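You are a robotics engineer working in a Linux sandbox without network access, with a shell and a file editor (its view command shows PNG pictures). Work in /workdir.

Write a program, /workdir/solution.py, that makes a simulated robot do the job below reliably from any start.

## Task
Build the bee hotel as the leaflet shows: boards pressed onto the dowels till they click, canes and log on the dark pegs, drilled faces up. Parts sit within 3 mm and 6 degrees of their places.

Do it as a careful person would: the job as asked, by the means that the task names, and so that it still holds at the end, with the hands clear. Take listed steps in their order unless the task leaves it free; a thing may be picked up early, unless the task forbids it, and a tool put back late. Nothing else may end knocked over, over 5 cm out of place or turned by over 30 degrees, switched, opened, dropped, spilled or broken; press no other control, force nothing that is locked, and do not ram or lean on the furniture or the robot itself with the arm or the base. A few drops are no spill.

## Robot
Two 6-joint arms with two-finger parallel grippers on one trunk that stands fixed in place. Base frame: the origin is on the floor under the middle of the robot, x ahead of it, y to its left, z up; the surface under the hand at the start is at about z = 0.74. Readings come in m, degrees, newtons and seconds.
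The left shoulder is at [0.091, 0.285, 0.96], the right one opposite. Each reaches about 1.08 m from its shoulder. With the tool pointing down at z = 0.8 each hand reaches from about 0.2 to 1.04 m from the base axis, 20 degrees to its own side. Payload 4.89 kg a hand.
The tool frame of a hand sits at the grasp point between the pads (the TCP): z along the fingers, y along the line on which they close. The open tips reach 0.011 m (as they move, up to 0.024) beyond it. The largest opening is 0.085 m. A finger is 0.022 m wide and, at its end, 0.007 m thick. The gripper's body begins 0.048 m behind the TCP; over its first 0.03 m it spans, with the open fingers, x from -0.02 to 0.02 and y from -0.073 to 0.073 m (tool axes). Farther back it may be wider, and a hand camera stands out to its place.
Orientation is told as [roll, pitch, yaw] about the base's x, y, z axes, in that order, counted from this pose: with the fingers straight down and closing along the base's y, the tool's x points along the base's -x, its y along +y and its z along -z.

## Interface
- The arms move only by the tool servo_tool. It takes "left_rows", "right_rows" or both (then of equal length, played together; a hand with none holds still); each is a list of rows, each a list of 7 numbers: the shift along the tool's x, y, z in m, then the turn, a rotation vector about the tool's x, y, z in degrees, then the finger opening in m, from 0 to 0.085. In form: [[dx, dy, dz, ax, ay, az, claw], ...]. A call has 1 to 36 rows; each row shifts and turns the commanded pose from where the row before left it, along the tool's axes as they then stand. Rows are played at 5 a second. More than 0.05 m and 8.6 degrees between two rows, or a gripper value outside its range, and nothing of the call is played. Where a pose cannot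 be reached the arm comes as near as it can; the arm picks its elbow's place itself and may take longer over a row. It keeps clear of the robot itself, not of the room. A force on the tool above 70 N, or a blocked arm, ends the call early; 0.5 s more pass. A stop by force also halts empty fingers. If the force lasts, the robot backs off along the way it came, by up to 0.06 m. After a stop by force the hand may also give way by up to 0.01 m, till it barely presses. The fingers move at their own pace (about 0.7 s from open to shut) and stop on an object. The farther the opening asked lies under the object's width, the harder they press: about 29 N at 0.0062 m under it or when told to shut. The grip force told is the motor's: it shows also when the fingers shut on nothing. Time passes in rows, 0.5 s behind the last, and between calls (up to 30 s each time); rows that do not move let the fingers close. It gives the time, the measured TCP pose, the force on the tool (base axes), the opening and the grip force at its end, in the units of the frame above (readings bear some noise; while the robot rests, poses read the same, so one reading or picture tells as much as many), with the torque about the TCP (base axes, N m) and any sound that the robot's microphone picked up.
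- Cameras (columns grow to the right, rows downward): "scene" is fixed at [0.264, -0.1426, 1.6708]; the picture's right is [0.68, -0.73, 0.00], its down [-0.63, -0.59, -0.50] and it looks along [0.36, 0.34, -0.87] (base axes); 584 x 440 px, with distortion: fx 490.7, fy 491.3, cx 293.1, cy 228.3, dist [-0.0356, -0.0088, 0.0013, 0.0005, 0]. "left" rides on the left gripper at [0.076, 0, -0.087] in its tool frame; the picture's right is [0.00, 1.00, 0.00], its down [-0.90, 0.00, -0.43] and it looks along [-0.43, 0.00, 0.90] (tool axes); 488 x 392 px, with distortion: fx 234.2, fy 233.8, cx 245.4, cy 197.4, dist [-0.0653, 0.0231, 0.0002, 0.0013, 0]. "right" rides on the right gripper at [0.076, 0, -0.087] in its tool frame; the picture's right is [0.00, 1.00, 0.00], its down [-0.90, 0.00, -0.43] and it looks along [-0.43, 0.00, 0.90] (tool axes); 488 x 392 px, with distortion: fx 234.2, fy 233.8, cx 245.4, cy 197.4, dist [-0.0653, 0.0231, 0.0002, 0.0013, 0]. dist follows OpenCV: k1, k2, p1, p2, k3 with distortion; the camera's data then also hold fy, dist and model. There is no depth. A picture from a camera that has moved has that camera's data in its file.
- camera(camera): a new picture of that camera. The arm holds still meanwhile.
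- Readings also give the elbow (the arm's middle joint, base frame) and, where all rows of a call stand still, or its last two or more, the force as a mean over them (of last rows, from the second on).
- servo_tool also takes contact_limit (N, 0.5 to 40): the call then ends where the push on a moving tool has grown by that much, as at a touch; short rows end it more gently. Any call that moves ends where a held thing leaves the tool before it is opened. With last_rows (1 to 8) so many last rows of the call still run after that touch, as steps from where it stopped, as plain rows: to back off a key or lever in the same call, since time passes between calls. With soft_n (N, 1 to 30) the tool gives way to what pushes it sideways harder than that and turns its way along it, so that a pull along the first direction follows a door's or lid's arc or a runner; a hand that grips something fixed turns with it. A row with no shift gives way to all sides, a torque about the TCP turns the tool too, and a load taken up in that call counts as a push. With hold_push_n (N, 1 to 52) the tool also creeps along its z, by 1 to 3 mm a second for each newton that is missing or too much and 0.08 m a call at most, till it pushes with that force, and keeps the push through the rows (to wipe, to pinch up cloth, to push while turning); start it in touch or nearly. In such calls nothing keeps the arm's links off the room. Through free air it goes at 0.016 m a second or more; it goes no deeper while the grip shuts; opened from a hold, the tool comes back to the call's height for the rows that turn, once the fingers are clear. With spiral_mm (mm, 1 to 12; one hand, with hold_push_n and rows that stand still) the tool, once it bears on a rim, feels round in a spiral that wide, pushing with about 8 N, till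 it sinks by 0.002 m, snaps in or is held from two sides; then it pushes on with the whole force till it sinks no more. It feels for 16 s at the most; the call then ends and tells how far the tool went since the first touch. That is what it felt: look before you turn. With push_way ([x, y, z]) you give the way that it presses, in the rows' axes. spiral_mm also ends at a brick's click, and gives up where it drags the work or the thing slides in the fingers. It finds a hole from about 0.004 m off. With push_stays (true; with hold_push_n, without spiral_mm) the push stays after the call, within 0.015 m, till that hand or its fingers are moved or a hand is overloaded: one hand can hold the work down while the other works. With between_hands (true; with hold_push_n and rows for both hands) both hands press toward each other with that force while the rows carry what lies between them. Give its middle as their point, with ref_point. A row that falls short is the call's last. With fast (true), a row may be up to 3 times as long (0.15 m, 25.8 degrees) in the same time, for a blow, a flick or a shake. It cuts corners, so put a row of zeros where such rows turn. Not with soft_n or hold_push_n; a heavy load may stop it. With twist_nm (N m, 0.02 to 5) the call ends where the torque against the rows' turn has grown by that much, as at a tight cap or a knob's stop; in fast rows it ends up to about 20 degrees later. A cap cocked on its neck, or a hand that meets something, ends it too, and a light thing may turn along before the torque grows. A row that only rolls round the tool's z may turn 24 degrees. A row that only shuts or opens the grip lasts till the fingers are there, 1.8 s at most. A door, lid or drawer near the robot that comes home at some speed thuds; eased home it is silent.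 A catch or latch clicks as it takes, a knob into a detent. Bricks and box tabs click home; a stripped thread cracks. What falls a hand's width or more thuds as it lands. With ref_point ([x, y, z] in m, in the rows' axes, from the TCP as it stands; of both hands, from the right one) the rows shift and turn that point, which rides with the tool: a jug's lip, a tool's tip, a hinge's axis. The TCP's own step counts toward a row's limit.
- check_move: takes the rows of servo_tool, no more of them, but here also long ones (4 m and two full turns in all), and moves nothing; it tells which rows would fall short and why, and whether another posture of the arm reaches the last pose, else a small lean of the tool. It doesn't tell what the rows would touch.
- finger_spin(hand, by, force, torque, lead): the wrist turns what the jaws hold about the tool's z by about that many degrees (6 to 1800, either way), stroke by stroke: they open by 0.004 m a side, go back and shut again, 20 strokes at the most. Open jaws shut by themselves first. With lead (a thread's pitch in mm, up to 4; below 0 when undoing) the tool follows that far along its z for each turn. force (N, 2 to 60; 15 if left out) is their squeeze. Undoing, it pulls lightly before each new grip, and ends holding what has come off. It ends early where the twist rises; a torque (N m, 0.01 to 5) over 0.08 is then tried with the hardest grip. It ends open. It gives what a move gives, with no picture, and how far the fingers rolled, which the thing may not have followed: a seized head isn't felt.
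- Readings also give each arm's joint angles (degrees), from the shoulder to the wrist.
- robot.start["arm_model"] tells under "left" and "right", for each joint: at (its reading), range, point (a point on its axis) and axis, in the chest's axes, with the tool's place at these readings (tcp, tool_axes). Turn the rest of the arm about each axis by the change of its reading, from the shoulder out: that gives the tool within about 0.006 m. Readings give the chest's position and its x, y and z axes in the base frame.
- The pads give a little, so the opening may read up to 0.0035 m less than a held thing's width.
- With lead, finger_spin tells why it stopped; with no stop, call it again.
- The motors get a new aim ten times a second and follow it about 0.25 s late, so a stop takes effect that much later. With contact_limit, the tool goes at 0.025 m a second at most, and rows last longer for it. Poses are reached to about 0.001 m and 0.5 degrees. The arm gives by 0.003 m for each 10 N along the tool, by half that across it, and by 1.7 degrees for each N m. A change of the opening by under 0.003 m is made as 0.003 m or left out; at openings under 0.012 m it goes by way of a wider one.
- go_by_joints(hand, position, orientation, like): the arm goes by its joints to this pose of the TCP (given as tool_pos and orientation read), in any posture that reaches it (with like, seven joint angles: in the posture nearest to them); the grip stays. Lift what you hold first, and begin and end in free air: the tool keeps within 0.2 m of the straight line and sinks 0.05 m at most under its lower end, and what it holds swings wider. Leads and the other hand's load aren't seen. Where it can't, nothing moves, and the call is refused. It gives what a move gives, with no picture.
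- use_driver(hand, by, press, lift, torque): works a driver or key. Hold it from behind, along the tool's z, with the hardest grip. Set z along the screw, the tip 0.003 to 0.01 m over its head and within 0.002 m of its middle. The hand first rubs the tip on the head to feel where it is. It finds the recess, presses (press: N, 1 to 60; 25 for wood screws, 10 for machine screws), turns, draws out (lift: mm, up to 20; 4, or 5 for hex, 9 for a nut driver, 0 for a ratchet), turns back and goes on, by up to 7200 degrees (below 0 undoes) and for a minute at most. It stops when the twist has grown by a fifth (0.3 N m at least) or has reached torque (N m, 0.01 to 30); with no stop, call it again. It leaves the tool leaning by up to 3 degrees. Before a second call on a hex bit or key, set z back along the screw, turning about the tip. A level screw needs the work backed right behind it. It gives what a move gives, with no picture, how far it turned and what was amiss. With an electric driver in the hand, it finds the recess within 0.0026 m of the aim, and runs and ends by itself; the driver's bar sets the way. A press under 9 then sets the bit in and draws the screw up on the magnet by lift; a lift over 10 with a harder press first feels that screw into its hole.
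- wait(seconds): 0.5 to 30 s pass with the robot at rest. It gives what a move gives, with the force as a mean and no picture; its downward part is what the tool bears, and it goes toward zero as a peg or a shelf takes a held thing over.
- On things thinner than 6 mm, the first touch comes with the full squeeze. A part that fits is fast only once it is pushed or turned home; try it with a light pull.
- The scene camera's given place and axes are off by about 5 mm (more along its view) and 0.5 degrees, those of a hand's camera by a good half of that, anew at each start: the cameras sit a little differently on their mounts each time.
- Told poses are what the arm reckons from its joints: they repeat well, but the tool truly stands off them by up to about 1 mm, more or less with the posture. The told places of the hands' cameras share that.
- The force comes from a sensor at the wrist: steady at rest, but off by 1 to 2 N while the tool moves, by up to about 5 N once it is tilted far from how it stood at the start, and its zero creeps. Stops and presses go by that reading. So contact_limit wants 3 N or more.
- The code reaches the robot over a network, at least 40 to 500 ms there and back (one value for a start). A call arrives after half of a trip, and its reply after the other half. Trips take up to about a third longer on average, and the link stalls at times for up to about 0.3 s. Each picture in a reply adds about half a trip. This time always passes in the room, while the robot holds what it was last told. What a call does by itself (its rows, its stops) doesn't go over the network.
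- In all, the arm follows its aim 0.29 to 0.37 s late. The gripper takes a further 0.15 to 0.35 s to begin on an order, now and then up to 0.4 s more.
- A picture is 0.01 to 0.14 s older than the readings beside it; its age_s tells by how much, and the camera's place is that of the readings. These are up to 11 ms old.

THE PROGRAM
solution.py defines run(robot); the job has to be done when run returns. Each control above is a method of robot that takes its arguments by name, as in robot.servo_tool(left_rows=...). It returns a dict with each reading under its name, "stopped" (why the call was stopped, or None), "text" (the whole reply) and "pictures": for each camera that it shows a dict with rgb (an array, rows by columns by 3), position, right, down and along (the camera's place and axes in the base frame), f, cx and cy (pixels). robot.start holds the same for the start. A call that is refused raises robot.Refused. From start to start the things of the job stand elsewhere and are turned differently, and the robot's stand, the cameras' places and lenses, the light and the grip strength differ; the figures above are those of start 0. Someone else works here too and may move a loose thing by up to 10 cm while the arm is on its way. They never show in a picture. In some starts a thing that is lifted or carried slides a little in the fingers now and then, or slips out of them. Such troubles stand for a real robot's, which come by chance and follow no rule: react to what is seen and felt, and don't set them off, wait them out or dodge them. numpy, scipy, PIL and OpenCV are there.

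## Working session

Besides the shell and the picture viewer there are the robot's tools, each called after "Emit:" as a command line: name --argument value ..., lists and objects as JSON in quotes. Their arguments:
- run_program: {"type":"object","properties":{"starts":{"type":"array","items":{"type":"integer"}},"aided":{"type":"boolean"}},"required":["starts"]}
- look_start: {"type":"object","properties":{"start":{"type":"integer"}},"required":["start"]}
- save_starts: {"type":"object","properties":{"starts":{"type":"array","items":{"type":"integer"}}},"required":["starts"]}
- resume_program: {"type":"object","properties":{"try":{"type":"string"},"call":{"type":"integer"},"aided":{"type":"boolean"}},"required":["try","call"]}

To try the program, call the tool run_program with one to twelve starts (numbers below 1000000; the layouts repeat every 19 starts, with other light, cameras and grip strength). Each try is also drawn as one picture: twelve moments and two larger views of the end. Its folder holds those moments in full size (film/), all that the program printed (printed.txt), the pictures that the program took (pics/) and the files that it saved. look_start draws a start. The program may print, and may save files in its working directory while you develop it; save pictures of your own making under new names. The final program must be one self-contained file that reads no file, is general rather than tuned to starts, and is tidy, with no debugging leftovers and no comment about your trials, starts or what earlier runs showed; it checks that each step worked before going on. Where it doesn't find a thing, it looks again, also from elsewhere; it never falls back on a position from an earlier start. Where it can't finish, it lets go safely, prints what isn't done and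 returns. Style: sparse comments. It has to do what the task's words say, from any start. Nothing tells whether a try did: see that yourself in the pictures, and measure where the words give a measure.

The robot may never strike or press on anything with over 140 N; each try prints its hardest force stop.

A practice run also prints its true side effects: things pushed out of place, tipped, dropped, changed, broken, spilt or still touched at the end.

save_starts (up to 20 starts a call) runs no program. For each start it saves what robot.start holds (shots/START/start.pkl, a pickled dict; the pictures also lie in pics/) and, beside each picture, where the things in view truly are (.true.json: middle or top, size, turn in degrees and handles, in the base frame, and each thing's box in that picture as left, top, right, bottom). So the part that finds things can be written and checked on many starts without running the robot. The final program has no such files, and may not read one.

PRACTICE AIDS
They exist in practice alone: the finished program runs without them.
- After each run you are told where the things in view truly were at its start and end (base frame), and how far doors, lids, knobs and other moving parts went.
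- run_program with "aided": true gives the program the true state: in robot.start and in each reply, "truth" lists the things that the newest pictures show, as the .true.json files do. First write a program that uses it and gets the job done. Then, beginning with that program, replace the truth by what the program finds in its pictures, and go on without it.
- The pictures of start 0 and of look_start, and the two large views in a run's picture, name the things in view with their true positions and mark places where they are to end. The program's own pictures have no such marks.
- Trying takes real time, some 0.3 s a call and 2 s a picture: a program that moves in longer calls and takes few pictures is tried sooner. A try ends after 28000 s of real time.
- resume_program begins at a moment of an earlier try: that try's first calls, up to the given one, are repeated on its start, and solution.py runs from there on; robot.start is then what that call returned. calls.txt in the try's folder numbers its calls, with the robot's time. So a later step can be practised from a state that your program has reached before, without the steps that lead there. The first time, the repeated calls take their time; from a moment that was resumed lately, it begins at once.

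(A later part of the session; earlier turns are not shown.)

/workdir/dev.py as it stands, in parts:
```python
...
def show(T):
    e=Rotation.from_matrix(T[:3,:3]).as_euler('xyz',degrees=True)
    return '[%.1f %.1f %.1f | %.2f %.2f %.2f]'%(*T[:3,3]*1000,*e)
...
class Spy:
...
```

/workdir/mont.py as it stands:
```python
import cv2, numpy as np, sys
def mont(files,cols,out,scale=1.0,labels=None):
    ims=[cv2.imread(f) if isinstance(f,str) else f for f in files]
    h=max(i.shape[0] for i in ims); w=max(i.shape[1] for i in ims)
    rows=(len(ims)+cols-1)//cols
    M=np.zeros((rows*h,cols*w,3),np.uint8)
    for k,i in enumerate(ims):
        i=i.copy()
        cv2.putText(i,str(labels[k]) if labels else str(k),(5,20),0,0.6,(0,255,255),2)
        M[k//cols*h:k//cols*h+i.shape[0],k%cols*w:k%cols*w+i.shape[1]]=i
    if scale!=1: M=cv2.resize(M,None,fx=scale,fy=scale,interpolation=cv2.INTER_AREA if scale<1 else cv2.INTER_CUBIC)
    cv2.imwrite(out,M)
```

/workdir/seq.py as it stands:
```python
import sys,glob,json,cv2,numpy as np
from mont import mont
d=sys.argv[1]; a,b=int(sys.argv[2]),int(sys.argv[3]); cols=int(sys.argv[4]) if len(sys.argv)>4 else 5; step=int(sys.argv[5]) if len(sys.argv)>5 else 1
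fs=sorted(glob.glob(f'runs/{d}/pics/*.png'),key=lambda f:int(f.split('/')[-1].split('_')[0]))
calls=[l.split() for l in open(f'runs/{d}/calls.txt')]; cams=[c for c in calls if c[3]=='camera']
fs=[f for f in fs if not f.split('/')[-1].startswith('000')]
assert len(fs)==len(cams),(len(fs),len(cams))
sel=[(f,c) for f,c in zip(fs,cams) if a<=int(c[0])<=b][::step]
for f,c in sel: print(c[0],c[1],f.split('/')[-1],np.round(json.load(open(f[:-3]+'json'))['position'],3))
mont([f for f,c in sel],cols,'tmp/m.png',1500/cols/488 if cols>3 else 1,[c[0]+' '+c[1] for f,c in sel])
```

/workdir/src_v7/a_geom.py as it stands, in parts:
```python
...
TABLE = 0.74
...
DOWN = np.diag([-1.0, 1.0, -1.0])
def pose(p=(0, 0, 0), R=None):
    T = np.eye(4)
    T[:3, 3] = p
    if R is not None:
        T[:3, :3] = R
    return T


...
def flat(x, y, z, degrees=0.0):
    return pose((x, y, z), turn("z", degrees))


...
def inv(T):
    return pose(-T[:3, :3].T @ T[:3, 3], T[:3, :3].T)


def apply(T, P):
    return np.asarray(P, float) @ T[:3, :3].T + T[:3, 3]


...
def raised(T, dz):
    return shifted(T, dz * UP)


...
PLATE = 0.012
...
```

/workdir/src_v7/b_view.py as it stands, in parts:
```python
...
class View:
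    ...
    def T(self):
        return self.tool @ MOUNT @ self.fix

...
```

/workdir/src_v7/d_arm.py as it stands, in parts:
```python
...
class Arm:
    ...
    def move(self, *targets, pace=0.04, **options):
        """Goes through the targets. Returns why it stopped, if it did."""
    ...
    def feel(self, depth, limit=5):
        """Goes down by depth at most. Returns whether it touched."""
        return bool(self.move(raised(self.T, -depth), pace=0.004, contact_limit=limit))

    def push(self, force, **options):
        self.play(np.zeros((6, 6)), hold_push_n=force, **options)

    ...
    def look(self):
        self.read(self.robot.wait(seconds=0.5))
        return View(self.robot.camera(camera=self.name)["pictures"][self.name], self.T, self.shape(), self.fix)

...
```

```bash
cd /workdir && cat src/d_arm.py
```

```text
# ---------------------------------------------------------------- arms

OPEN = 0.085
CLEAR = 0.872
LANE = 0.78
LEAST_STEP = freedom((1, 1, 1), (0.5, 0.5, 0.5))

Posture = collections.namedtuple("Posture", "spare swing roll wrist elbow")
Load = collections.namedtuple("Load", "kind H width grip")


class Trouble(Exception):
    """A step did not go as it should."""


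class Slid(Trouble):
    """A load is no longer held as it has to be."""


def facing(yaw, lean=0):
    """The tool's axes with the camera behind it and the fingers leaning ahead, both along yaw."""
    return turn("yz", [-lean, yaw]) @ DOWN


class Arm:
    def __init__(self, robot, name):
        self.robot, self.name = robot, name
        self.side = 1 if name == "left" else -1
        self.rest = pose((0.45, 0.41 * self.side, 1.08), DOWN)
        self.fix = np.eye(4)
        self.claw, self.load, self.snaps = OPEN, None, 0
        self.read(robot.start)
        model = robot.start["arm_model"][name]
        chest = pose(robot.start["chest position"], np.array(robot.start["chest axes"]).T)
        points, across = np.array(model["point"]), np.array(model["axis"][1])
        in_plane = points - np.outer(points @ across, across)
        self.base = apply(chest, points[0])
        self.links = [np.linalg.norm(in_plane[b] - in_plane[a]) for a, b in ((1, 3), (3, 4))]
        self.offset = abs((points[5] - points[0]) @ across)
        wrist = model["tcp"] - points[5]
        self.wrist, self.hand = abs(wrist @ model["axis"][5]), abs(wrist @ model["axis"][6])

    def read(self, reply):
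        self.T = pose(reply[self.name + "_tool_pos"], turn("xyz", reply[self.name + "_orientation"]) @ DOWN)
        self.force = np.array(reply[self.name + "_ft_force"])
        self.opening = reply[self.name + "_finger_gap"]
        self.snaps += sum(line.startswith("heard") and ("snap" in line or "click" in line) for line in reply["text"].splitlines())
        log_reply(self, reply)  #dev
        if self.load and (self.opening < (self.load.width - 4) * MM or "left the tool" in reply["text"]):
            kind, self.load = self.load.kind, None
            raise Trouble(f"the {kind} left the {self.name} hand")

    def posture(self, T):
        """For a tool pose: the arm's spare length and heading, the roll of its last joint, the places of those before."""
        w = T[:3, 3] - self.hand * T[:3, 2] - self.base
        swing = np.arctan2(w[1], w[0]) + self.side * np.arcsin(min(self.offset / np.hypot(w[0], w[1]), 1))
        across = np.array([-np.sin(swing), np.cos(swing), 0])
        ahead = unit(np.cross(T[:3, 2], across))
        end = w - self.wrist * ahead + self.side * self.offset * across
        roll = np.degrees(np.arctan2(-ahead @ T[:3, 1], -ahead @ T[:3, 0]))
        (upper, fore), span = self.links, np.linalg.norm(end)
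        along = min((upper**2 - fore**2 + span**2) / (2 * span), upper)
        elbow = (along * end + np.sqrt(upper**2 - along**2) * np.cross(end, across)) / span
        return Posture(upper + fore - span, np.degrees(swing), roll, self.base + [w, end], self.base + elbow)

    def reaches(self, *poses, spare=0.012):
        """Whether the arm takes these poses with its wrist above the parts and away from the trunk."""
        return all(p.spare > spare and abs(p.roll) < 160 and (p.wrist.min(0) > (0.3, -np.inf, WRIST_FLOOR)).all() for p in map(self.posture, poses))

    def split(self, T):
        """A pose as position, lean and a yaw that is unwound like the last joint."""
        axis = np.cross(-UP, T[:3, 2])
        lean = unit(axis) * np.radians(angle(-UP, T[:3, 2]))
        swing, roll = self.posture(T)[1:3]
        yaw = heading(Rotation.from_rotvec(-lean).apply(-T[:3, 0]))
        return np.r_[T[:3, 3], lean, swing + roll + wrap(yaw - swing - roll)]

    def shape(self):
        hand = gripper(round(self.opening / MM))
        return hand.joined(SHAPES[self.load.kind], self.load.H) if self.load else hand

    def above(self, T):
        """The pose, raised till hand and load clear all that stands on the table."""
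        return raised(T, max(CLEAR - min(lowest(self.shape(), T), lowest(gripper(85, True), T)), 0))

    def play(self, rows, **options):
        rows = [[*map(float, row), self.claw] for row in rows]
        reply = self.robot.servo_tool(**{self.name + "_rows": rows}, **options)
        self.read(reply)
        return reply["stopped"]

    def rows(self, targets, pace, swing=7.5):
        """Straight ways from target to target, in multiples of the servo's least steps."""
        T, rows = self.T, []
        for start, target in zip((T, *targets), targets):
            a, b = self.split(start), self.split(target)
            degrees = np.degrees(np.linalg.norm(b[3:6] - a[3:6])) + abs(b[6] - a[6])
            n = int(np.ceil(max(np.linalg.norm(b[:3] - a[:3]) / pace, degrees / swing, 1)))
            steps = np.r_[0.35, 0.7, np.ones(n - 2), 0.7, 0.35] if n > 2 and pace > 0.01 else np.ones(n)
            for c in a + np.outer(np.cumsum(steps) / steps.sum(), b - a):
                aim = pose(c[:3], Rotation.from_rotvec(c[3:6]).as_matrix() @ turn("z", c[6]) @ DOWN)
                row = np.round(twist(inv(T) @ aim) / LEAST_STEP) * LEAST_STEP
                if row.any():
                    T = T @ nudge(row)
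                    rows.append([*row[:3], *np.degrees(row[3:])])
        return rows

    def can(self, *targets):
        """Whether the robot's own check finds nothing against a way through the targets."""
        rows = [[*map(float, row), self.claw] for row in self.rows(targets, 0.1, 20)[:36]]
        return not rows or "fall short" not in self.robot.check_move(**{self.name + "_rows": rows})["text"]

    def move(self, *targets, pace=0.04, **options):
        """Goes through the targets. Returns why it stopped, if it did."""
        rows = self.rows(targets, pace)
        for first in range(0, len(rows), 36):
            stopped = self.play(rows[first:first + 36], **options)
            if stopped:
                return stopped
        return None

    def go(self, *targets, **options):
        """A move that has to arrive."""
        stopped = self.move(*targets, **options)
        if stopped or np.linalg.norm(self.T[:3, 3] - targets[-1][:3, 3]) > 6 * MM:
            raise Trouble(f"the {self.name} hand did not get where it should: {stopped}")

    def fly(self, T):
        """Goes up and over to T; long ways and turns are made in front of the leaflet, those of a level hand at its rest."""
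        if max(self.T[2, 2], T[2, 2]) > -0.5 and T is not self.rest:
            self.fly(self.rest)
        way = [self.above(self.T), T]
        if np.linalg.norm((T - self.T)[:2, 3]) > 0.08 or np.linalg.norm(twist(inv(self.T) @ T)[3:]) > 0.35:
            way[1:1] = [shifted(W, (min(LANE - W[0, 3] + min(self.hand * W[0, 2], 0), 0), 0, 0)) for W in way]
        self.go(*way)

    def lower(self, T):
        """A gentle move that may end at a touch just short of T."""
        stopped = self.move(T, pace=0.01, contact_limit=5)
        if np.linalg.norm((self.T - T)[:3, 3]) > (3 if stopped else 6) * MM:
            raise Trouble(f"the {self.name} hand met something on its way down")

    def withdraw(self, by=0.035):
        """Draws the fingers straight back, then goes up."""
        self.move(self.T @ pose((0, 0, -by)), pace=0.008)
        self.move(self.above(self.T), pace=0.02)

    def align(self, T, point):
        """Turns the tool as T, then brings a point of the tool's frame to where T has it."""
        self.go(T)
        for _ in range(8):
            error = apply(inv(self.T) @ T, point) - point
            if np.abs(error[:2]).max() < 0.35 * MM:
                return
            self.play([np.r_[error, 0, 0, 0]])

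    def feel(self, depth, limit=5):
        """Goes down by depth at most. Returns whether it touched."""
        return bool(self.move(raised(self.T, -depth), pace=0.004, contact_limit=limit))

    def push(self, force, **options):
        self.play(np.zeros((6, 6)), hold_push_n=force, **options)

    def grip(self, claw):
        self.claw = float(np.clip(claw, 0, OPEN))
        self.play(np.zeros((2, 6)))

    def seize(self, kind, grip, T):
        """Shuts on a part that is in that grip with the tool at T, and lifts it off its seat."""
        width = breadth(kind, grip)
        self.grip(0)
        if abs(self.opening - width * MM) > 4 * MM:
            raise Trouble(f"the {self.name} hand did not get hold of the {kind}")
        self.load = Load(kind, nudge(twist(inv(self.T) @ T) * [1, 0, 1, 0, 1, 0]) @ inv(grip), width, grip)
        note("gripped", self.opening * 1000, self.force)  #dev
        self.go(raised(self.T, 0.03), pace=0.008)

    def release(self, by):
        self.load = None
        self.grip(self.opening + by)

    def look(self):
        self.read(self.robot.wait(seconds=0.5))
        return View(self.robot.camera(camera=self.name)["pictures"][self.name], self.T, self.shape(), self.fix)

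    def gauge(self, view, anew=True):
        """Fits the load in a view. Takes its pose in the fingers anew, or tells whether it seems to have slid."""
        kind, H = self.load[:2]
        bare, pads = copy.copy(view), view.tool @ pose((0, 0, 0.02))
        bare.hand = gripper(round(self.opening / MM))

        def best(shifts, downs, pitches, free, reaches):
            fits = []
            for x, down, pitch in itertools.product(shifts, downs, pitches):
                start = pads @ pose((x * MM, 0, down * MM), turn("y", pitch)) @ inv(pads) @ view.tool @ H
                T, share = fit(Thing(kind, start), [bare], (), free, pads, reaches)
                T = inv(view.tool) @ T
                doubt = 0.005 * (min(down, 12) + min(2 * abs(pitch), 12)) + 1.5 * max(apart(SHAPES[kind], H, T) - 0.035, 0)
                fits.append((share - doubt, T))
            return max(fits, key=lambda f: f[0])

        same, kept = best((0,), (0,), (0,), HELD / 3, (2, 1.5))
        share, slid = best((0,), range(0, 26, 4), (0, -6, 6), HELD, (6, 4, 2.5, 1.5))
        note("load", "anew" * anew, tshow(inv(H) @ slid), share, same, tshow(inv(H) @ kept), true_load(self, Thing(kind, view.tool @ H)))  #dev
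        if max(share, same) < 0.62:
            wide, swung = best((0, -20, 20), (0, 10, 20), range(-70, 71, 10), SWUNG, (14, 10, 7, 4, 2.5, 1.5))
            note("wide", tshow(inv(H) @ swung), wide, true_load(self, Thing(kind, view.tool @ swung)))  #dev
            if wide > max(share, same, 0.4) + 0.15:
                self.load = self.load._replace(H=swung, grip=inv(swung))
                raise Slid(f"the {kind} has swung round in the fingers")
        if anew and max(share, same) > 0.5:
            self.load = self.load._replace(H=slid if share > same + 0.06 else kept)
        return share > max(same + 0.1, 0.5) and apart(SHAPES[kind], H, slid) > 2.5 * MM

    def viewpoint(self, P, yaw, distance, lean=0):
        """A pose with P in the free part of the picture; the tool leans further ahead where that is needed to reach."""
        yaw += heading(P - self.base)
        for lean in range(lean, 45, 5):
            R = facing(yaw, lean)
            ray = R @ MOUNT[:3, :3] @ unit(np.array([0, -0.35 if self.load else -0.15, 1]))
            T = self.above(pose(P - distance * ray - R @ MOUNT[:3, 3], R))
            if self.reaches(T, spare=0.03):
                return T
        return None
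```

```bash
cd /workdir && export OMP_NUM_THREADS=1 && awk '$2>355 && $2<540' runs/046_start1027/calls.txt | tr '\n' ';' ; echo; python3 seq.py 046_start1027 170 275 5; cat runs/046_start1027/printed.txt | head -3
```

```text
201 356.2 s servo_tool;202 357.3 s wait;203 357.4 s camera;204 359.0 s servo_tool;205 363.3 s servo_tool;206 364.4 s wait;207 364.5 s camera;208 366.3 s servo_tool;209 367.2 s servo_tool;210 368.2 s servo_tool;211 369.1 s servo_tool;212 370.1 s servo_tool;213 371.0 s servo_tool;214 372.0 s servo_tool;215 373.7 s servo_tool;216 375.2 s servo_tool;217 376.6 s servo_tool;218 377.9 s servo_tool;219 379.7 s servo_tool;220 382.6 s servo_tool;221 384.6 s servo_tool;222 386.3 s servo_tool;223 388.3 s servo_tool;224 389.4 s wait;225 389.5 s camera;226 391.5 s servo_tool;227 395.2 s servo_tool;228 398.0 s servo_tool;229 399.9 s servo_tool;230 401.5 s servo_tool;231 403.1 s servo_tool;232 404.2 s wait;233 404.3 s camera;234 410.9 s servo_tool;235 412.0 s wait;236 412.1 s camera;237 413.2 s servo_tool;238 416.7 s servo_tool;239 418.2 s servo_tool;240 419.8 s servo_tool;241 424.4 s servo_tool;242 425.5 s wait;243 425.6 s camera;244 429.1 s servo_tool;245 430.2 s wait;246 430.3 s camera;247 432.2 s servo_tool;248 436.4 s servo_tool;249 437.6 s wait;250 437.7 s camera;251 439.6 s servo_tool;252 440.5 s servo_tool;253 441.4 s servo_tool;254 442.4 s servo_tool;255 443.5 s servo_tool;256 461.5 s servo_tool;257 462.7 s servo_tool;258 464.3 s servo_tool;259 466.4 s servo_tool;260 468.2 s check_move;261 472.1 s servo_tool;262 473.2 s wait;263 473.3 s camera;264 475.0 s servo_tool;265 479.8 s servo_tool;266 481.9 s servo_tool;267 482.9 s servo_tool;268 489.3 s servo_tool;269 491.1 s servo_tool;270 492.8 s servo_tool;271 493.7 s servo_tool;272 495.1 s servo_tool;273 497.2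 s servo_tool;274 502.2 s servo_tool;275 503.3 s wait;276 503.4 s camera;277 508.8 s servo_tool;278 510.0 s wait;279 510.1 s camera;280 511.4 s servo_tool;281 512.5 s wait;282 512.6 s camera;283 517.4 s servo_tool;284 518.5 s wait;285 518.6 s camera;
171 308.3 199_left.png [0.796 0.254 1.035]
175 316.1 203_left.png [0.796 0.255 0.939]
190 333.8 219_left.png [0.79  0.255 0.981]
193 339.8 222_left.png [0.616 0.35  0.968]
200 353.1 230_left.png [0.599 0.318 1.038]
203 357.4 233_left.png [0.757 0.234 1.038]
207 364.5 238_left.png [0.758 0.233 0.95 ]
225 389.5 257_left.png [0.758 0.245 0.966]
233 404.3 266_left.png [0.828 0.312 0.983]
236 412.1 269_left.png [0.676 0.352 0.97 ]
243 425.6 277_left.png [0.692 0.423 1.037]
246 430.3 280_left.png [0.755 0.271 1.037]
250 437.7 284_left.png [0.756 0.272 0.95 ]
263 473.3 299_left.png [0.829 0.416 1.036]
part 7: the cross does not go in
part 7: the left hand met something on its way down
part 7: the left hand met something on its way down
```

View /workdir/tmp/m.png

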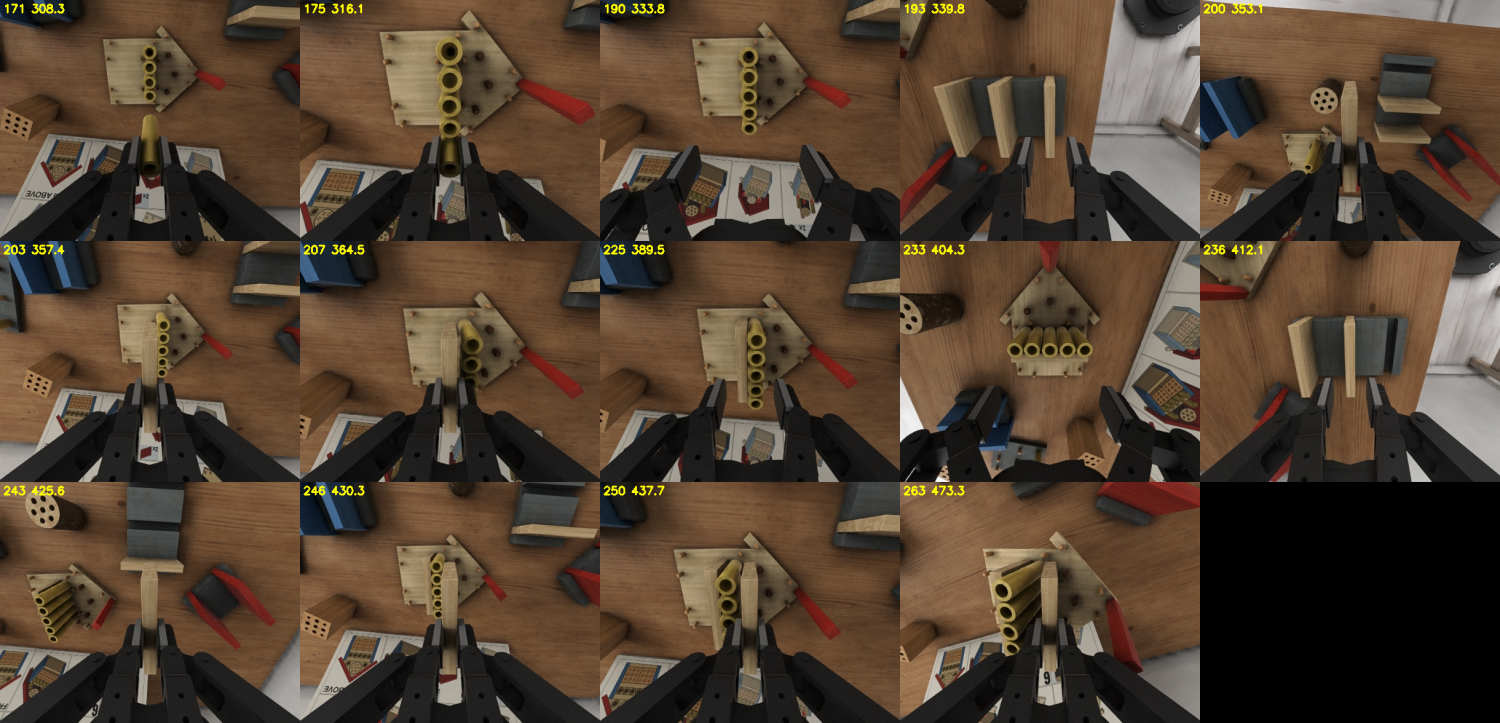

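```bash
cd /workdir && cat tmp/r1.py; echo ------; cat dev.py; echo -----; cat build.sh; echo ----; sed -n 1,200p src/a_geom.py
```

```text
STOPAT=8; MAXTROUBLE=8
_fs=Job.first_survey
def _f(self):
    bare=SHAPES['back']; sh=bare
    for s in STEPS[:6]: sh=sh.joined(SHAPES[s.kind],s.place)
    SHAPES['back']=sh; self.built=list(STEPS[:6])
    self.racks+=[Thing('rack',flat(x,0.4385,0.748,-89)) for x in (0.66,0.72)]
    _fs(self); note([(t.kind,show(t.T)) for t in self.loose if t.kind=='cross'])
Job.first_survey=_f
------
import json as _json, warnings as _w; _w.simplefilter('ignore',UserWarning)
def load_view(path,opening=0.085,fix=None):
    p=_json.load(open(path.replace('.png','.json'))); p['rgb']=cv2.imread(path)[...,::-1].copy()
    u,_,v=np.linalg.svd(np.array([p['right'],p['down'],p['along']],float).T)
    return View(p,pose(p['position'],u@v)@inv(MOUNT),gripper(round(opening/MM)),np.eye(4) if fix is None else fix)
def pack(v):
    return dict(rgb=v.rgb.astype(np.uint8),f=v.focal[0],fy=v.focal[1],cx=v.centre[0],cy=v.centre[1],dist=v.dist,tool=v.tool,fix=v.fix.copy())
def unpack(p,opening=85): return View(p,p['tool'],gripper(opening),p['fix'])
def from_truth(t):
    kind=[k for k in SHAPES if k in t['name']][0]
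    c=t['centre']
    if kind=='back': return Thing(kind,flat(c[0],c[1],TABLE+PLATE,t['yaw']))
    return Thing(kind,flat(c[0],c[1],t['foot_top_z'][0],t['yaw']+(90 if kind=='side' else 0)),0.772 if kind in DOWEL_SPAN else t['foot_top_z'][0])
def overlay(view,things,scale=2,others=None,crop=None):
    im=cv2.resize(view.rgb.astype(np.uint8)[...,::-1],None,fx=scale,fy=scale,interpolation=cv2.INTER_CUBIC)
    for t in things:
        P,D=view.edges(t.shape,t.T,[(o.shape,o.T) for o in (others or things) if o is not t],t.floor)
        if len(P):
            for p in (view.project(apply(t.T,P))+.5)*scale: cv2.circle(im,(int(p[0]),int(p[1])),scale//4,(255,255,0),-1)
    if crop: im=im[crop[1]*scale:crop[3]*scale,crop[0]*scale:crop[2]*scale]
    return im
def show(T):
    e=Rotation.from_matrix(T[:3,:3]).as_euler('xyz',degrees=True)
    return '[%.1f %.1f %.1f | %.2f %.2f %.2f]'%(*T[:3,3]*1000,*e)
def tshow(T):
    v=twist(T); return '[%.2f %.2f %.2f | %.2f %.2f %.2f]'%(*v[:3]*1000,*np.degrees(v[3:]))
_LOG=None
def note(*a):
    print(*[round(x,3) if isinstance(x,(float,np.floating)) else x for x in a],file=_LOG,flush=True)
def log_reply(arm,reply):
    extra=[l[:110].replace('the force on the tool changed by as much as was asked; the commanded pose now lies on the r','touch') for l in reply['text'].split('\n') if l and not l.startswith(('left','right','clock','chest'))]
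    if extra: note('      >',reply.get('clock'),arm.name,extra)

import pickle as _pickle, os as _os, time as _time
RESUME=None
class Spy:
    calls=0; truth=None
    def __init__(s,r): global _LOG; _LOG=open('log.txt','w'); Spy.tl=open('truth.jsonl','w'); s._r=r; s.start=r.start; s.Refused=r.Refused
    def __getattr__(s,n):
        f=getattr(s._r,n)
        def g(**k):
            Spy.calls+=1; o=f(**k)
            if n=='camera':
                Spy.truth=o.get('truth'); Spy.pic=Spy.calls
                if Spy.truth: Spy.tl.write(_json.dumps(dict(call=Spy.calls,clock=o.get('clock'),position=list(map(float,o['pictures'][k['camera']]['position'])),truth=Spy.truth),default=lambda x:np.asarray(x).tolist())+'\n'); Spy.tl.flush()
            return o
        return g
def true_load(arm,thing):
    if not Spy.truth: return ''
    c=[t for t in Spy.truth if thing.kind in t['name']]
    if not c: return ''
    t=min(c,key=lambda t:np.linalg.norm(t['centre']-thing.middle))
    d=(t['centre']-thing.middle)@thing.T[:3,:3]*1000
    return 'true %s tilt %s'%(np.round(d,1),t['tilt']) if np.linalg.norm(d)<40 else ''
def checkpoint(job):
    b=job.bench
    st=dict(calls=Spy.calls,hotel=job.hotel.T,n=len(job.built),loose=[(t.kind,t.T,t.floor) for t in job.loose],racks=[(t.kind,t.T) for t in job.racks],bench=(b.rooms.astype(np.float16),b.heights.astype(np.float16),b.front,b.end),fix=(job.left.fix,job.right.fix),claw=job.left.claw)
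    import gzip
    _pickle.dump(st,gzip.open('state_%02d.pkl'%len(job.built),'wb')); note('checkpoint',len(job.built),'call',Spy.calls,STEPS[len(job.built)].kind,'cpu %.0f'%_time.process_time())
    if len(job.built)>=STOPAT: raise SystemExit('stop')
def restore(job):
    if not RESUME: return
    import gzip
    st=_pickle.load(gzip.open(RESUME,'rb')); Spy.calls=st['calls']
    job.built=list(STEPS[:st['n']]); sh=SHAPES['back']
    for s in job.built: sh=sh.joined(SHAPES[s.kind],s.place)
    job.hotel=Thing('back',st['hotel'],shape=sh); job.loose=[Thing(*t[:3]) for t in st['loose']]; job.racks=[Thing(*t) for t in st['racks']]
    b=job.bench=Bench.__new__(Bench); b.rooms,b.heights,b.front,b.end=st['bench']; b.rooms=b.rooms.astype(np.float32); b.heights=b.heights.astype(np.float32); b.cells=grid(BENCH,TABLE,CELL)
    b.cells=b.cells[:,:b.rooms.shape[1]]
    job.left.fix[:],job.right.fix[:]=st['fix']; job.left.claw=st['claw']

MAXTROUBLE=99; STOPAT=99
def stop_here():
    global MAXTROUBLE
    MAXTROUBLE-=1
    if MAXTROUBLE<0: raise SystemExit('too many troubles')
-----
#!/bin/bash
cd /workdir; cat src/*.py "$@" > solution.py
----
"""Builds the bee hotel in the leaflet's order, finding every part with the hand cameras."""
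import collections
import contextlib
import copy
import functools
import itertools

import cv2
import numpy as np
from scipy.spatial.transform import Rotation

# ---------------------------------------------------------------- poses

MM = 0.001
TABLE = 0.74
UP = np.array([0.0, 0.0, 1.0])
DOWN = np.diag([-1.0, 1.0, -1.0])


def pose(p=(0, 0, 0), R=None):
    T = np.eye(4)
    T[:3, 3] = p
    if R is not None:
        T[:3, :3] = R
    return T


def turn(axes, degrees):
    return Rotation.from_euler(axes, degrees, degrees=True).as_matrix()


def flat(x, y, z, degrees=0.0):
    return pose((x, y, z), turn("z", degrees))


def nudge(v):
    return pose(v[:3], Rotation.from_rotvec(v[3:]).as_matrix())


def twist(T):
    return np.r_[T[:3, 3], Rotation.from_matrix(T[:3, :3]).as_rotvec()]


def inv(T):
    return pose(-T[:3, :3].T @ T[:3, 3], T[:3, :3].T)


def apply(T, P):
    return np.asarray(P, float) @ T[:3, :3].T + T[:3, 3]


def shifted(T, v):
    return pose(v) @ T


def raised(T, dz):
    return shifted(T, dz * UP)


def unit(v):
    return v / np.maximum(np.linalg.norm(v, axis=-1, keepdims=True), 1e-12)


def heading(v):
    return np.degrees(np.arctan2(v[1], v[0]))


def wrap(degrees, period=360):
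    return (degrees + period / 2) % period - period / 2


def angle(a, b):
    return np.degrees(np.arccos(np.clip(unit(a) @ unit(b), -1, 1)))


# ---------------------------------------------------------------- shapes


class Solid:
    """A prism over an anticlockwise outline; levels are (height, scale) pairs. Given in mm."""

    def __init__(self, outline, levels, smooth=False, axes=np.eye(3)):
        outline = np.asarray(outline, float)
        n, m, middle = len(outline), len(levels), outline.mean(0)
        rings = [np.c_[middle + (outline - middle) * k, np.full(n, z)] for z, k in levels]
        V = np.concatenate(rings) * MM
        i = np.arange(n)
        j = (i + 1) % n
        sides = [unit(np.cross(V[k * n + j] - V[k * n + i], V[k * n + n + i] - V[k * n + i])) for k in range(m - 1)]
        normals = np.r_[np.concatenate(sides), [-UP, UP]]
        self.depths = (normals * np.r_[V[:-n], V[[0, -1]]]).sum(1)
        self.normals, self.corners = normals @ axes.T, V @ axes.T
        foot, top = np.full(n, len(normals) - 2), np.full(n, len(normals) - 1)
        edges = []
        for k in range(m):
            below, above = (k * n - n + i if k else foot), (k * n + i if k < m - 1 else top)
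            edges.append(np.c_[k * n + i, k * n + j, below, above, np.full(n, 0 < k < m - 1)])
            if k < m - 1:
                edges.append(np.c_[k * n + j, k * n + n + j, k * n + i, k * n + j, np.full(n, smooth)])
        self.edges = np.concatenate(edges)
        self.middle = self.corners.mean(0)
        self.radius = np.linalg.norm(self.corners - self.middle, axis=1).max()

    def moved(self, T):
        new = copy.copy(self)
        new.normals, new.corners, new.middle = self.normals @ T[:3, :3].T, apply(T, self.corners), apply(T, self.middle)
        new.depths = self.depths + new.normals @ T[:3, 3]
        return new

    def hit(self, eye, rays, grow):
        """How far along each ray from the eye the solid begins; inf where it is missed."""
        out = np.full(len(rays), np.inf)
        along = (rays @ (self.middle - eye) / (rays * rays).sum(1)).clip(0)
        miss = np.linalg.norm(eye + rays * along[:, None] - self.middle, axis=1)
        near = np.flatnonzero(miss < self.radius + 2 * abs(grow))
        if len(near):
            slope = rays[near] @ self.normals.T
            slope[np.abs(slope) < 1e-12] = 1e-12
            t = (self.depths + grow - self.normals @ eye) / slope
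            enter, leave = np.where(slope < 0, t, 0).max(1).clip(0), np.where(slope > 0, t, np.inf).min(1)
            out[near] = np.where(enter < leave, enter, np.inf)
        return out


class Shape:
    """Solids, and drilled holes that show only as outlines."""

    def __init__(self, solids, holes=()):
        self.solids, self.holes = list(solids), list(holes)
        ends, planes, soft = [], [], []
        for solid in self.solids + self.holes:
            e = solid.edges
            if solid in self.holes:
                e = e[e[:, 3] == len(solid.normals) - 1][:, [0, 1, 3, 3, 4]]
            ends.append(solid.corners[e[:, :2]])
            planes.append(np.c_[solid.normals, solid.depths][e[:, 2:4]])
            soft.append(e[:, 4] > 0)
        self.ends, self.planes, self.soft = map(np.concatenate, (ends, planes, soft))
        self.corners = np.concatenate([s.corners for s in self.solids])
        self.middle = (self.corners.min(0) + self.corners.max(0)) / 2
        self.radius = np.linalg.norm(self.corners - self.middle, axis=1).max()
        self.wire = self.along(np.ones(len(self.ends), bool), 4 * MM)[0]

    def joined(self, other, T):
        return Shape(self.solids + [s.moved(T) for s in other.solids], self.holes + [s.moved(T) for s in other.holes])

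    def along(self, chosen, step):
        a, d = self.ends[chosen, 0], self.ends[chosen, 1] - self.ends[chosen, 0]
        length = np.linalg.norm(d, axis=1)
        end = np.cumsum(length)
        s = np.arange(step / 2, length.sum(), step)
        k = np.searchsorted(end, s).clip(0, len(end) - 1)
        return a[k] + d[k] * (1 - (end[k] - s) / length[k])[:, None], unit(d[k])

    def outline(self, eye, step):
        """Points and directions along the edges that face the eye."""
        front = self.planes[..., :3] @ eye > self.planes[..., 3]
        return self.along(np.where(self.soft, front[:, 0] ^ front[:, 1], front.any(1)), step)

    def hit(self, eye, rays, grow=0.0):
        return np.min([s.hit(eye, rays, grow) for s in self.solids], axis=0)

    def distances(self, P):
        return np.min([(P @ s.normals.T - s.depths).max(1) for s in self.solids], axis=0)


def gap(a, Ta, b, Tb, enough=0.03):
    """About the least distance between two shapes, up to enough; below 0 where they overlap."""
    T = inv(Ta) @ Tb
    least = enough
    for one, other, into in ((a, b, T), (b, a, inv(T))):
        P = apply(into, other.wire)
        P = P[np.linalg.norm(P - one.middle, axis=1) < one.radius + enough]
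        if not len(P):
            break
        least = min(least, one.distances(P).min())
    return least


def box(lx, ly, z0, z1, x=0, y=0, degrees=0):
    outline = np.array([[-1, -1], [1, -1], [1, 1], [-1, 1]]) * [lx / 2, ly / 2]
    return Solid(outline @ turn("z", degrees)[:2, :2].T + [x, y], [(z0, 1), (z1, 1)])


def rod(diameter, levels, x=0, y=0, n=12):
    a = np.arange(n) * 2 * np.pi / n
    r = diameter / 2 / np.cos(np.pi / n) ** 0.6
    return Solid(np.c_[x + r * np.cos(a), y + r * np.sin(a)], levels, smooth=True)


def hole(diameter, x=0, y=0):
    return rod(diameter, [(84.9, 1), (85.1, 1)], x, y)


def tip(opening):
    """How far the finger tips reach beyond the TCP."""
    return 0.024 - 0.057 * (1 - np.sqrt(1 - ((opening / 2 - 0.006) / 0.057) ** 2))


@functools.lru_cache(None)
```

```bash
cd /workdir && python3 -c "
import cv2
a=[cv2.resize(cv2.imread(f'runs/046_start1027/pics/{n}_left.png')[60:330,130:380],None,fx=2.4,fy=2.4,interpolation=cv2.INTER_CUBIC) for n in ('238','284','299')]
import numpy as np
cv2.imwrite('tmp/m.png',np.hstack(a))"
```

```text
(no output)
```

View /workdir/tmp/m.png

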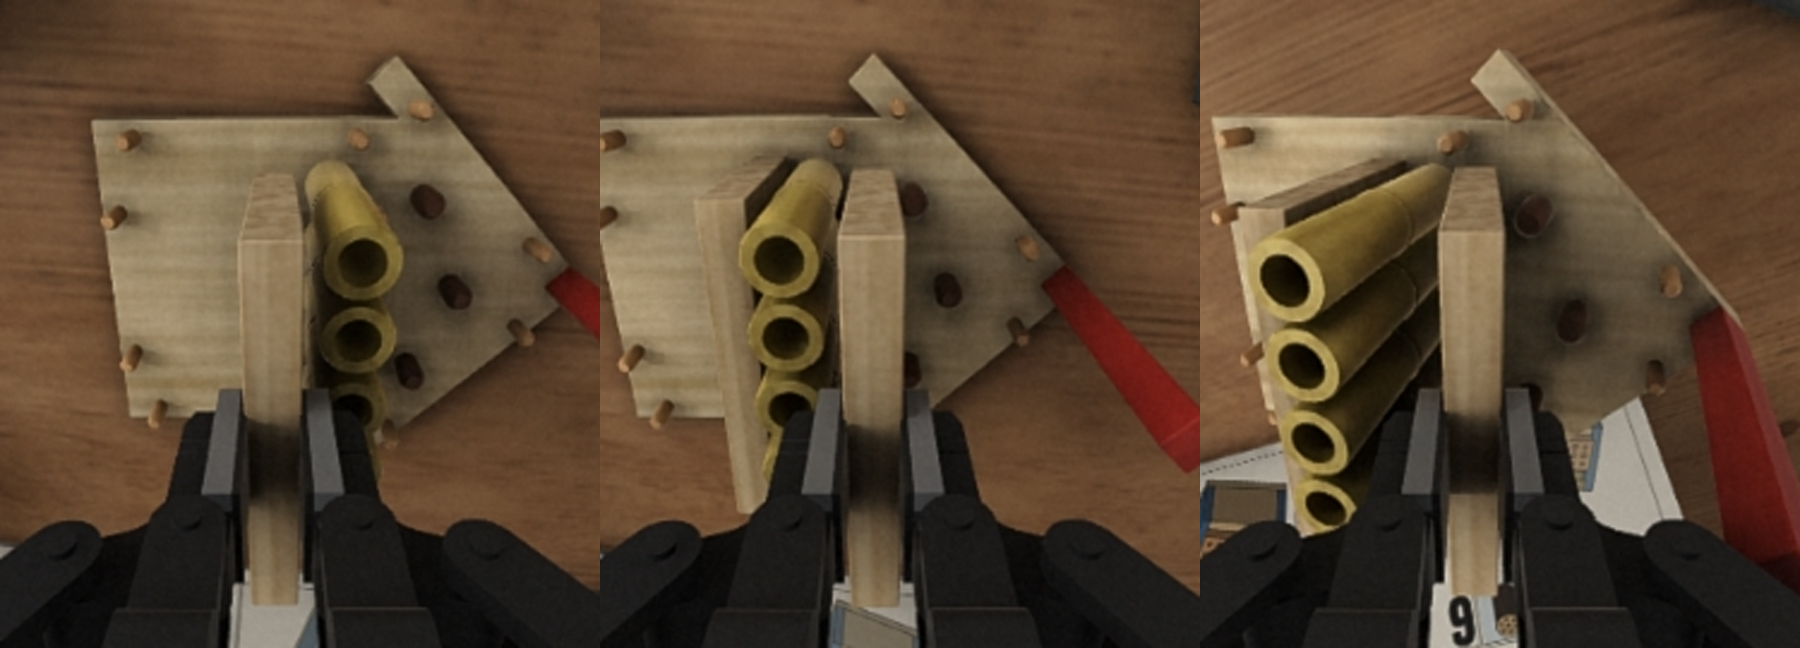

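```bash
cd /workdir && sed -n 200,330p src/a_geom.py; cat > tmp/p1.py <<'EOF'

def run(robot):
    robot=Spy(robot); arm=None
    st=robot.start
    print(st['text'][:600])
    class R0:
        pass
    arm=Arm.__new__(Arm); arm.robot=robot; arm.name='left'; arm.side=1; arm.fix=np.eye(4); arm.claw=0.0; arm.load=None; arm.snaps=0
    try:
        arm=Arm(robot,'left'); arm.claw=0.0
    except Exception as e:
        print('no arm model',e); return
    def rep(tag):
        v=arm.look()
        print(tag,show(arm.T@pose(R=DOWN)),arm.force,arm.opening)
        hb=[t for t in Spy.truth if 'back' in t['name']][0]
        print('   back',hb['centre'],hb['yaw'],hb['tilt'])
        H=flat(*hb['centre'][:2],TABLE+PLATE,hb['yaw'])
        for t in Spy.truth:
            if ('cross' in t['name'] or 'cane' in t['name']) and np.linalg.norm(np.subtract(t['centre'],hb['centre'])[:2])<0.08:
                print('   ',t['name'],np.round(apply(inv(H),t['centre'])*1000,1),t['yaw'],t['tilt'])
        print('   tool in hotel',show(inv(H)@arm.T@pose(R=DOWN)))
    print(st.get('truth',[None])[0])
    rep('254')
    print(arm.feel(0.012,4)); rep('felt')
    arm.push(10, spiral_mm=3, push_way=(-arm.T[2, :3]).tolist()); rep('spiral')
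    print(arm.feel(0.012,8)); rep('felt2')
    arm.move(raised(arm.T,0.015),pace=0.008); rep('up15')
    arm.move(raised(arm.T,0.015),pace=0.008); rep('up30')
EOF
./build.sh dev.py tmp/p1.py
```

```text
@functools.lru_cache(None)
def gripper(opening_mm, whole=False):
    h, t = opening_mm / 2, tip(opening_mm * MM) / MM
    across = np.array([[0, 0, 1.0], [1, 0, 0], [0, 1, 0]])
    profiles = [
        ([(h, t - 41), (h + 7, t - 41), (h + 7, t), (h, t)], 11),
        ([(h + 7, t - 45), (h + 14, t - 45), (h + 14, t - 7), (h + 7, t - 7)], 8),
        ([(h, t - 56), (h + 36, t - 56), (h + 33, t - 47), (h + 16, t - 40), (h, t - 40)], 14),
        ([(7, -100), (76, -100), (76, -78), (h + 36, t - 54), (h, t - 54), (7, -82)], 18),
    ]
    solids = [Solid(p, [(-w, 1), (w, 1)], axes=turn("z", a) @ across) for p, w in profiles for a in (0, 180)]
    solids.append(Solid([(-45, -100), (45, -100), (28, -54), (16, -48), (-16, -48), (-28, -54)], [(-22, 1), (22, 1)], axes=across))
    if whole:
        solids += [rod(90, [(-290, 1), (-85, 1)]), box(55, 40, -120, -72, x=73), box(28, 50, -130, -75, x=-42)]
    return Shape(solids)


# ---------------------------------------------------------------- the kit

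SIZE = {
    "cane": (18, 18, 85),
    "log": (44, 44, 85),
    "block": (47, 47, 85),
    "cross": (95, 12, 70),
    "side": (104, 12, 70),
    "roof": (100, 12, 100),
}
ROUND = ("cane", "log")
DOWEL_SPAN = {"cross": 28, "side": 38, "roof": 33}
PLATE = 0.012
PIN = 0.016


Step = collections.namedtuple("Step", "kind place depth along aside slant")


def part(kind, x, y, degrees=0, depth=28, along=0, aside=(0, 0), slant=0):
    """A place on the back board (mm, y toward the ridge), the grip for it, and the detour round its neighbours.

    With slant the part goes in leaning by that many degrees, which leaves a finger room beside its neighbours.
    """
    return Step(kind, flat(x * MM, y * MM, 0, degrees), depth, along, np.r_[aside, 0] * MM, slant)


STEPS = (
    [part("cane", x, -8.5, aside=(3, 0)) for x in (-38, -19, 0, 19, 38)]
    + [part("cross", 0, -8.5 + 15.8 * s, depth=15, aside=(0, 3 * s), slant=-14 * s) for s in (-1, 1)]
    + [part("cross", 0, -84.5)]
    + [part("side", 54 * s, -38.5, 90, along=-14, aside=(3 * s, 0)) for s in (-1, 1)]
    + [part("block", 23.75 * s, -54.5, 45 - 45 * s, depth=20, aside=(3, 0)) for s in (-1, 1)]
    + [part("log", 0, 38.3, 90)]
    + [part("cane", 33.45 * s, 24.4, -28 * s, depth=18, aside=(2 * s, 2)) for s in (-1, 1)]
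    + [part("roof", 39.95 * s, 42.5, -45 * s, depth=17, aside=(4 * s, 0)) for s in (-1, 1)]
)


def make_shapes():
    tall = [(0, 1), (85, 1)]
    grid = itertools.product((-1, 0, 1), repeat=2)
    shapes = {kind: Shape([box(*SIZE[kind][:2], 0, SIZE[kind][2])]) for kind in DOWEL_SPAN}
    shapes["cane"] = Shape([rod(17, tall, n=16)], [hole(10.6)])
    shapes["log"] = Shape([rod(42.5, tall, n=24)], [hole(6.5)])
    shapes["block"] = Shape([box(47, 47, 0, 85)], [hole(6 if i * j else 8, 14 * i, 14 * j) for i, j in grid])
    eave = [(60, 14), (71.1, 2.9), (79.6, 11.4), (60, 31)]
    plate = [(60, -90.5), (60, 31), (0, 91), (-60, 31), (-60, -90.5)]
    solids = [box(12, 12, 0, 100, 0, 82.5, 45)]
    solids += [Solid(p, [(-12, 1), (0, 1)]) for p in (plate, eave, [(-x, y) for x, y in eave[::-1]])]
    for kind, T, *_ in STEPS:
        if kind in ROUND:
            solids.append(rod(9.7, [(0, 1), (12, 1), (16, 0.5)], *T[:2, 3] / MM))
        elif kind in DOWEL_SPAN:
            for s in (-1, 1):
                x, y, _ = apply(T, (s * DOWEL_SPAN[kind] * MM, 0, 0)) / MM
                solids.append(rod(6, [(0, 1), (12, 1), (14.5, 0.6)], x, y, 8))
    shapes["back"] = Shape(solids)
    shapes["rack"] = Shape([box(72, 60, -8, 18)])
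    shapes["stand"] = Shape([box(48, 48, -12, 0), rod(8, [(0, 1), (16, 1)])])
    return shapes


SHAPES = make_shapes()


class Thing:
    """A part at a pose; what lies under floor is hidden."""

    def __init__(self, kind, T, floor=TABLE, shape=None):
        self.kind, self.T, self.floor, self.shape = kind, T, floor, shape or SHAPES[kind]

    @property
    def middle(self):
        return apply(self.T, self.shape.middle)

    @property
    def core(self):
        return apply(self.T, 0.7 * self.shape.wire + 0.3 * self.shape.middle)

    @property
    def upright(self):
        return self.T[2, 2] > 0.9

    def gap(self, other):
        return gap(self.shape, self.T, other.shape, other.T)

    def distances(self, P):
        return self.shape.distances(apply(inv(self.T), P))

    def possible(self, others):
        """Whether it lies on the table or on something low, and not inside one of the others."""
        P = self.core
        return TABLE - 7 * MM < P[:, 2].min() < TABLE + 0.13 and all(np.mean(o.distances(P) < 0) < 0.2 for o in others)


def lowest(shape, T):
    return apply(T, shape.corners)[:, 2].min()


def on_table(kind, R):
    T = pose(R=R) @ pose(-SHAPES[kind].middle)
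    return raised(T, TABLE - lowest(SHAPES[kind], T))


def laid(thing):
    """The thing's pose with a face level where it nearly is, and on the table where it nearly is."""
    R = thing.T[:3, :3]
    if thing.kind in ROUND:
        R = R @ turn("z", heading(R[2]))
    k = np.argmax(np.abs(R[2]))
    axis = R[:, k] * np.sign(R[2, k])
    if angle(axis, UP) < 3:
        R = Rotation.from_rotvec(np.cross(axis, UP)).as_matrix() @ R
```

Emit:
resume_program --try "046_start1027" --call 254 --aided true

```text
start 1027: the program ran to its end; ended at 473 s after 17 calls; force stops 0; side effects: bh shelf1 is still touched; bh cane4 does not stay where it was left; bh shelf0 does not stay where it was left; bh cane3 does not stay where it was left; bh cane0 does not stay where it was left; bh cane2 does not stay where it was left; picture: runs/047_start1027/film.png
truly, at the start (base frame, m): back board middle [0.832, 0.268, 0.796], turned 4.0 degrees; cross board middle [0.615, 0.428, 0.783], turned -89.0 degrees; cross board middle [0.675, 0.43, 0.783], turned -89.0 degrees; cross board middle [0.735, 0.431, 0.783], turned -89.0 degrees; side board middle [0.704, 0.107, 0.783], turned -78.0 degrees; roof board middle [0.774, 0.594, 0.798], turned -128.0 degrees; side board middle [0.716, 0.048, 0.783], turned -78.0 degrees; roof board middle [0.826, 0.554, 0.798], turned -128.0 degrees; drilled block middle [0.921, 0.035, 0.782], turned 62.0 degrees; drilled block middle [0.644, -0.031, 0.782], turned -50.0 degrees; drilled log middle [0.669, 0.284, 0.782], turned -135.0 degrees; bamboo cane middle [0.732, -0.034, 0.794], turned -101.0 degrees; bamboo cane middle [0.723, -0.081, 0.794], turned -101.0 degrees; bamboo cane middle [0.713, -0.128, 0.794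], turned -101.0 degrees; bamboo cane middle [0.779, -0.043, 0.794], turned -101.0 degrees; bamboo cane middle [0.77, -0.09, 0.794], turned -101.0 degrees
truly, at the end (base frame, m): back board middle [0.833, 0.268, 0.826], turned 5.0 degrees; cross board middle [0.835, 0.243, 0.817], turned -175.0 degrees; cross board middle [0.831, 0.283, 0.825], turned -175.0 degrees; cross board middle [0.735, 0.431, 0.783], turned -89.0 degrees; side board middle [0.704, 0.107, 0.783], turned -78.0 degrees; roof board middle [0.774, 0.594, 0.798], turned -128.0 degrees; side board middle [0.716, 0.048, 0.783], turned -78.0 degrees; roof board middle [0.826, 0.554, 0.798], turned -128.0 degrees; drilled block middle [0.921, 0.035, 0.782], turned 62.0 degrees; drilled block middle [0.644, -0.031, 0.782], turned -50.0 degrees; drilled log middle [0.669, 0.284, 0.782], turned -135.0 degrees; bamboo cane middle [0.814, 0.257, 0.824], turned -73.0 degrees; bamboo cane middle [0.796, 0.256, 0.824], turned -64.0 degrees; bamboo cane middle [0.834, 0.259, 0.824], turned -63.0 degrees; bamboo cane middle [0.853, 0.26, 0.824], turned -44.0 degrees; bamboo cane middle [0.872, 0.262, 0.824], turned -63.0 degrees
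[-37.7  -9.4  43. ] -64.0 0
    bamboo cane [ 0.4 -9.  43. ] -63.0 0
    bamboo cane [18.4 -9.3 43. ] -44.0 0
    bamboo cane [37.5 -8.6 43. ] -64.0 0
   tool in hotel [0.8 25.8 96.0 | -13.80 -0.00 0.50]
True
felt [830.8 294.7 842.3 | -13.70 0.00 4.50] [-0.7 -1.  -0.2] 0.0121
   back [0.832, 0.268, 0.796] 5.0 0
    cross board [ -0.2 -25.1  35. ] -175.0 0
    cross board [-0.7 15.1 44. ] -175.0 14
    bamboo cane [-19.9  -9.3  43. ] -74.0 0
    bamboo cane [-37.9  -8.7  43. ] -64.0 0
    bamboo cane [ 0.2 -9.1 43. ] -63.0 0
    bamboo cane [18.2 -9.6 43. ] -44.0 0
    bamboo cane [37.3 -9.3 43. ] -63.0 0
   tool in hotel [1.1 26.7 90.3 | -13.70 0.00 -0.50]
spiral [831.8 296.4 840.9 | -14.20 0.10 4.90] [-4.2 -2.2  8.2] 0.0121
   back [0.832, 0.269, 0.796] 5.0 0
    cross board [ -0.1 -24.1  35. ] -175.0 0
    cross board [ 0.4 16.  43. ] -175.0 15
    bamboo cane [-18.9  -9.4  43. ] -73.0 0
    bamboo cane [-37.9  -8.7  43. ] -64.0 0
    bamboo cane [ 0.2 -9.1 43. ] -63.0 0
    bamboo cane [19.2 -9.7 43. ] -44.0 0
    bamboo cane [38.3 -9.4 43. ] -63.0 0
   tool in hotel [2.2 27.3 88.9 | -14.20 0.10 -0.10]
True
felt2 [832.3 296.4 841.1 | -14.00 0.00 4.70] [-1.7 -1.1  2.1] 0.0121
   back [0.833, 0.269, 0.796] 5.0 0
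    cross board [ -0.1 -24.1  35. ] -175.0 0
    cross board [-0.6 16.1 43. ] -175.0 14
    bamboo cane [-19.9  -9.3  43. ] -73.0 0
    bamboo cane [-37.9  -8.7  43. ] -64.0 0
    bamboo cane [ 0.2 -9.1 43. ] -63.0 0
    bamboo cane [19.3 -8.7 43. ] -44.0 0
    bamboo cane [38.3 -9.4 43. ] -63.0 0
   tool in hotel [1.7 27.4 89.1 | -14.00 0.00 -0.30]
up15 [832.7 295.6 855.2 | -13.90 -0.00 4.60] [-1.  -1.  -3.2] 0.0121
   back [0.833, 0.269, 0.81] 5.0 0
    cross board [ -0.1 -24.1  50. ] -175.0 0
    cross board [ 0.3 15.  58. ] -175.0 14
    bamboo cane [-18.9  -9.4  57. ] -73.0 0
    bamboo cane [-37.9  -8.7  57. ] -64.0 0
    bamboo cane [ 0.2 -9.1 57. ] -63.0 0
    bamboo cane [19.2 -9.7 57. ] -44.0 0
    bamboo cane [38.3 -9.4 57. ] -63.0 0
   tool in hotel [2.0 26.5 103.2 | -13.90 0.00 -0.40]
up30 [832.4 294.7 870.6 | -13.90 -0.00 4.60] [-1.1 -0.8 -2.8] 0.0121
   back [0.833, 0.268, 0.826] 5.0 0
    cross board [ -0.2 -25.1  65. ] -175.0 0
    cross board [-0.7 15.1 73. ] -175.0 14
    bamboo cane [-19.9  -9.3  72. ] -73.0 0
    bamboo cane [-37.9  -8.7  72. ] -64.0 0
    bamboo cane [ 0.2 -9.1 72. ] -63.0 0
    bamboo cane [18.2 -9.6 72. ] -44.0 0
    bamboo cane [38.3 -9.4 72. ] -63.0 0
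   tool in hotel [1.7 26.7 118.6 | -13.90 0.00 -0.40]
```

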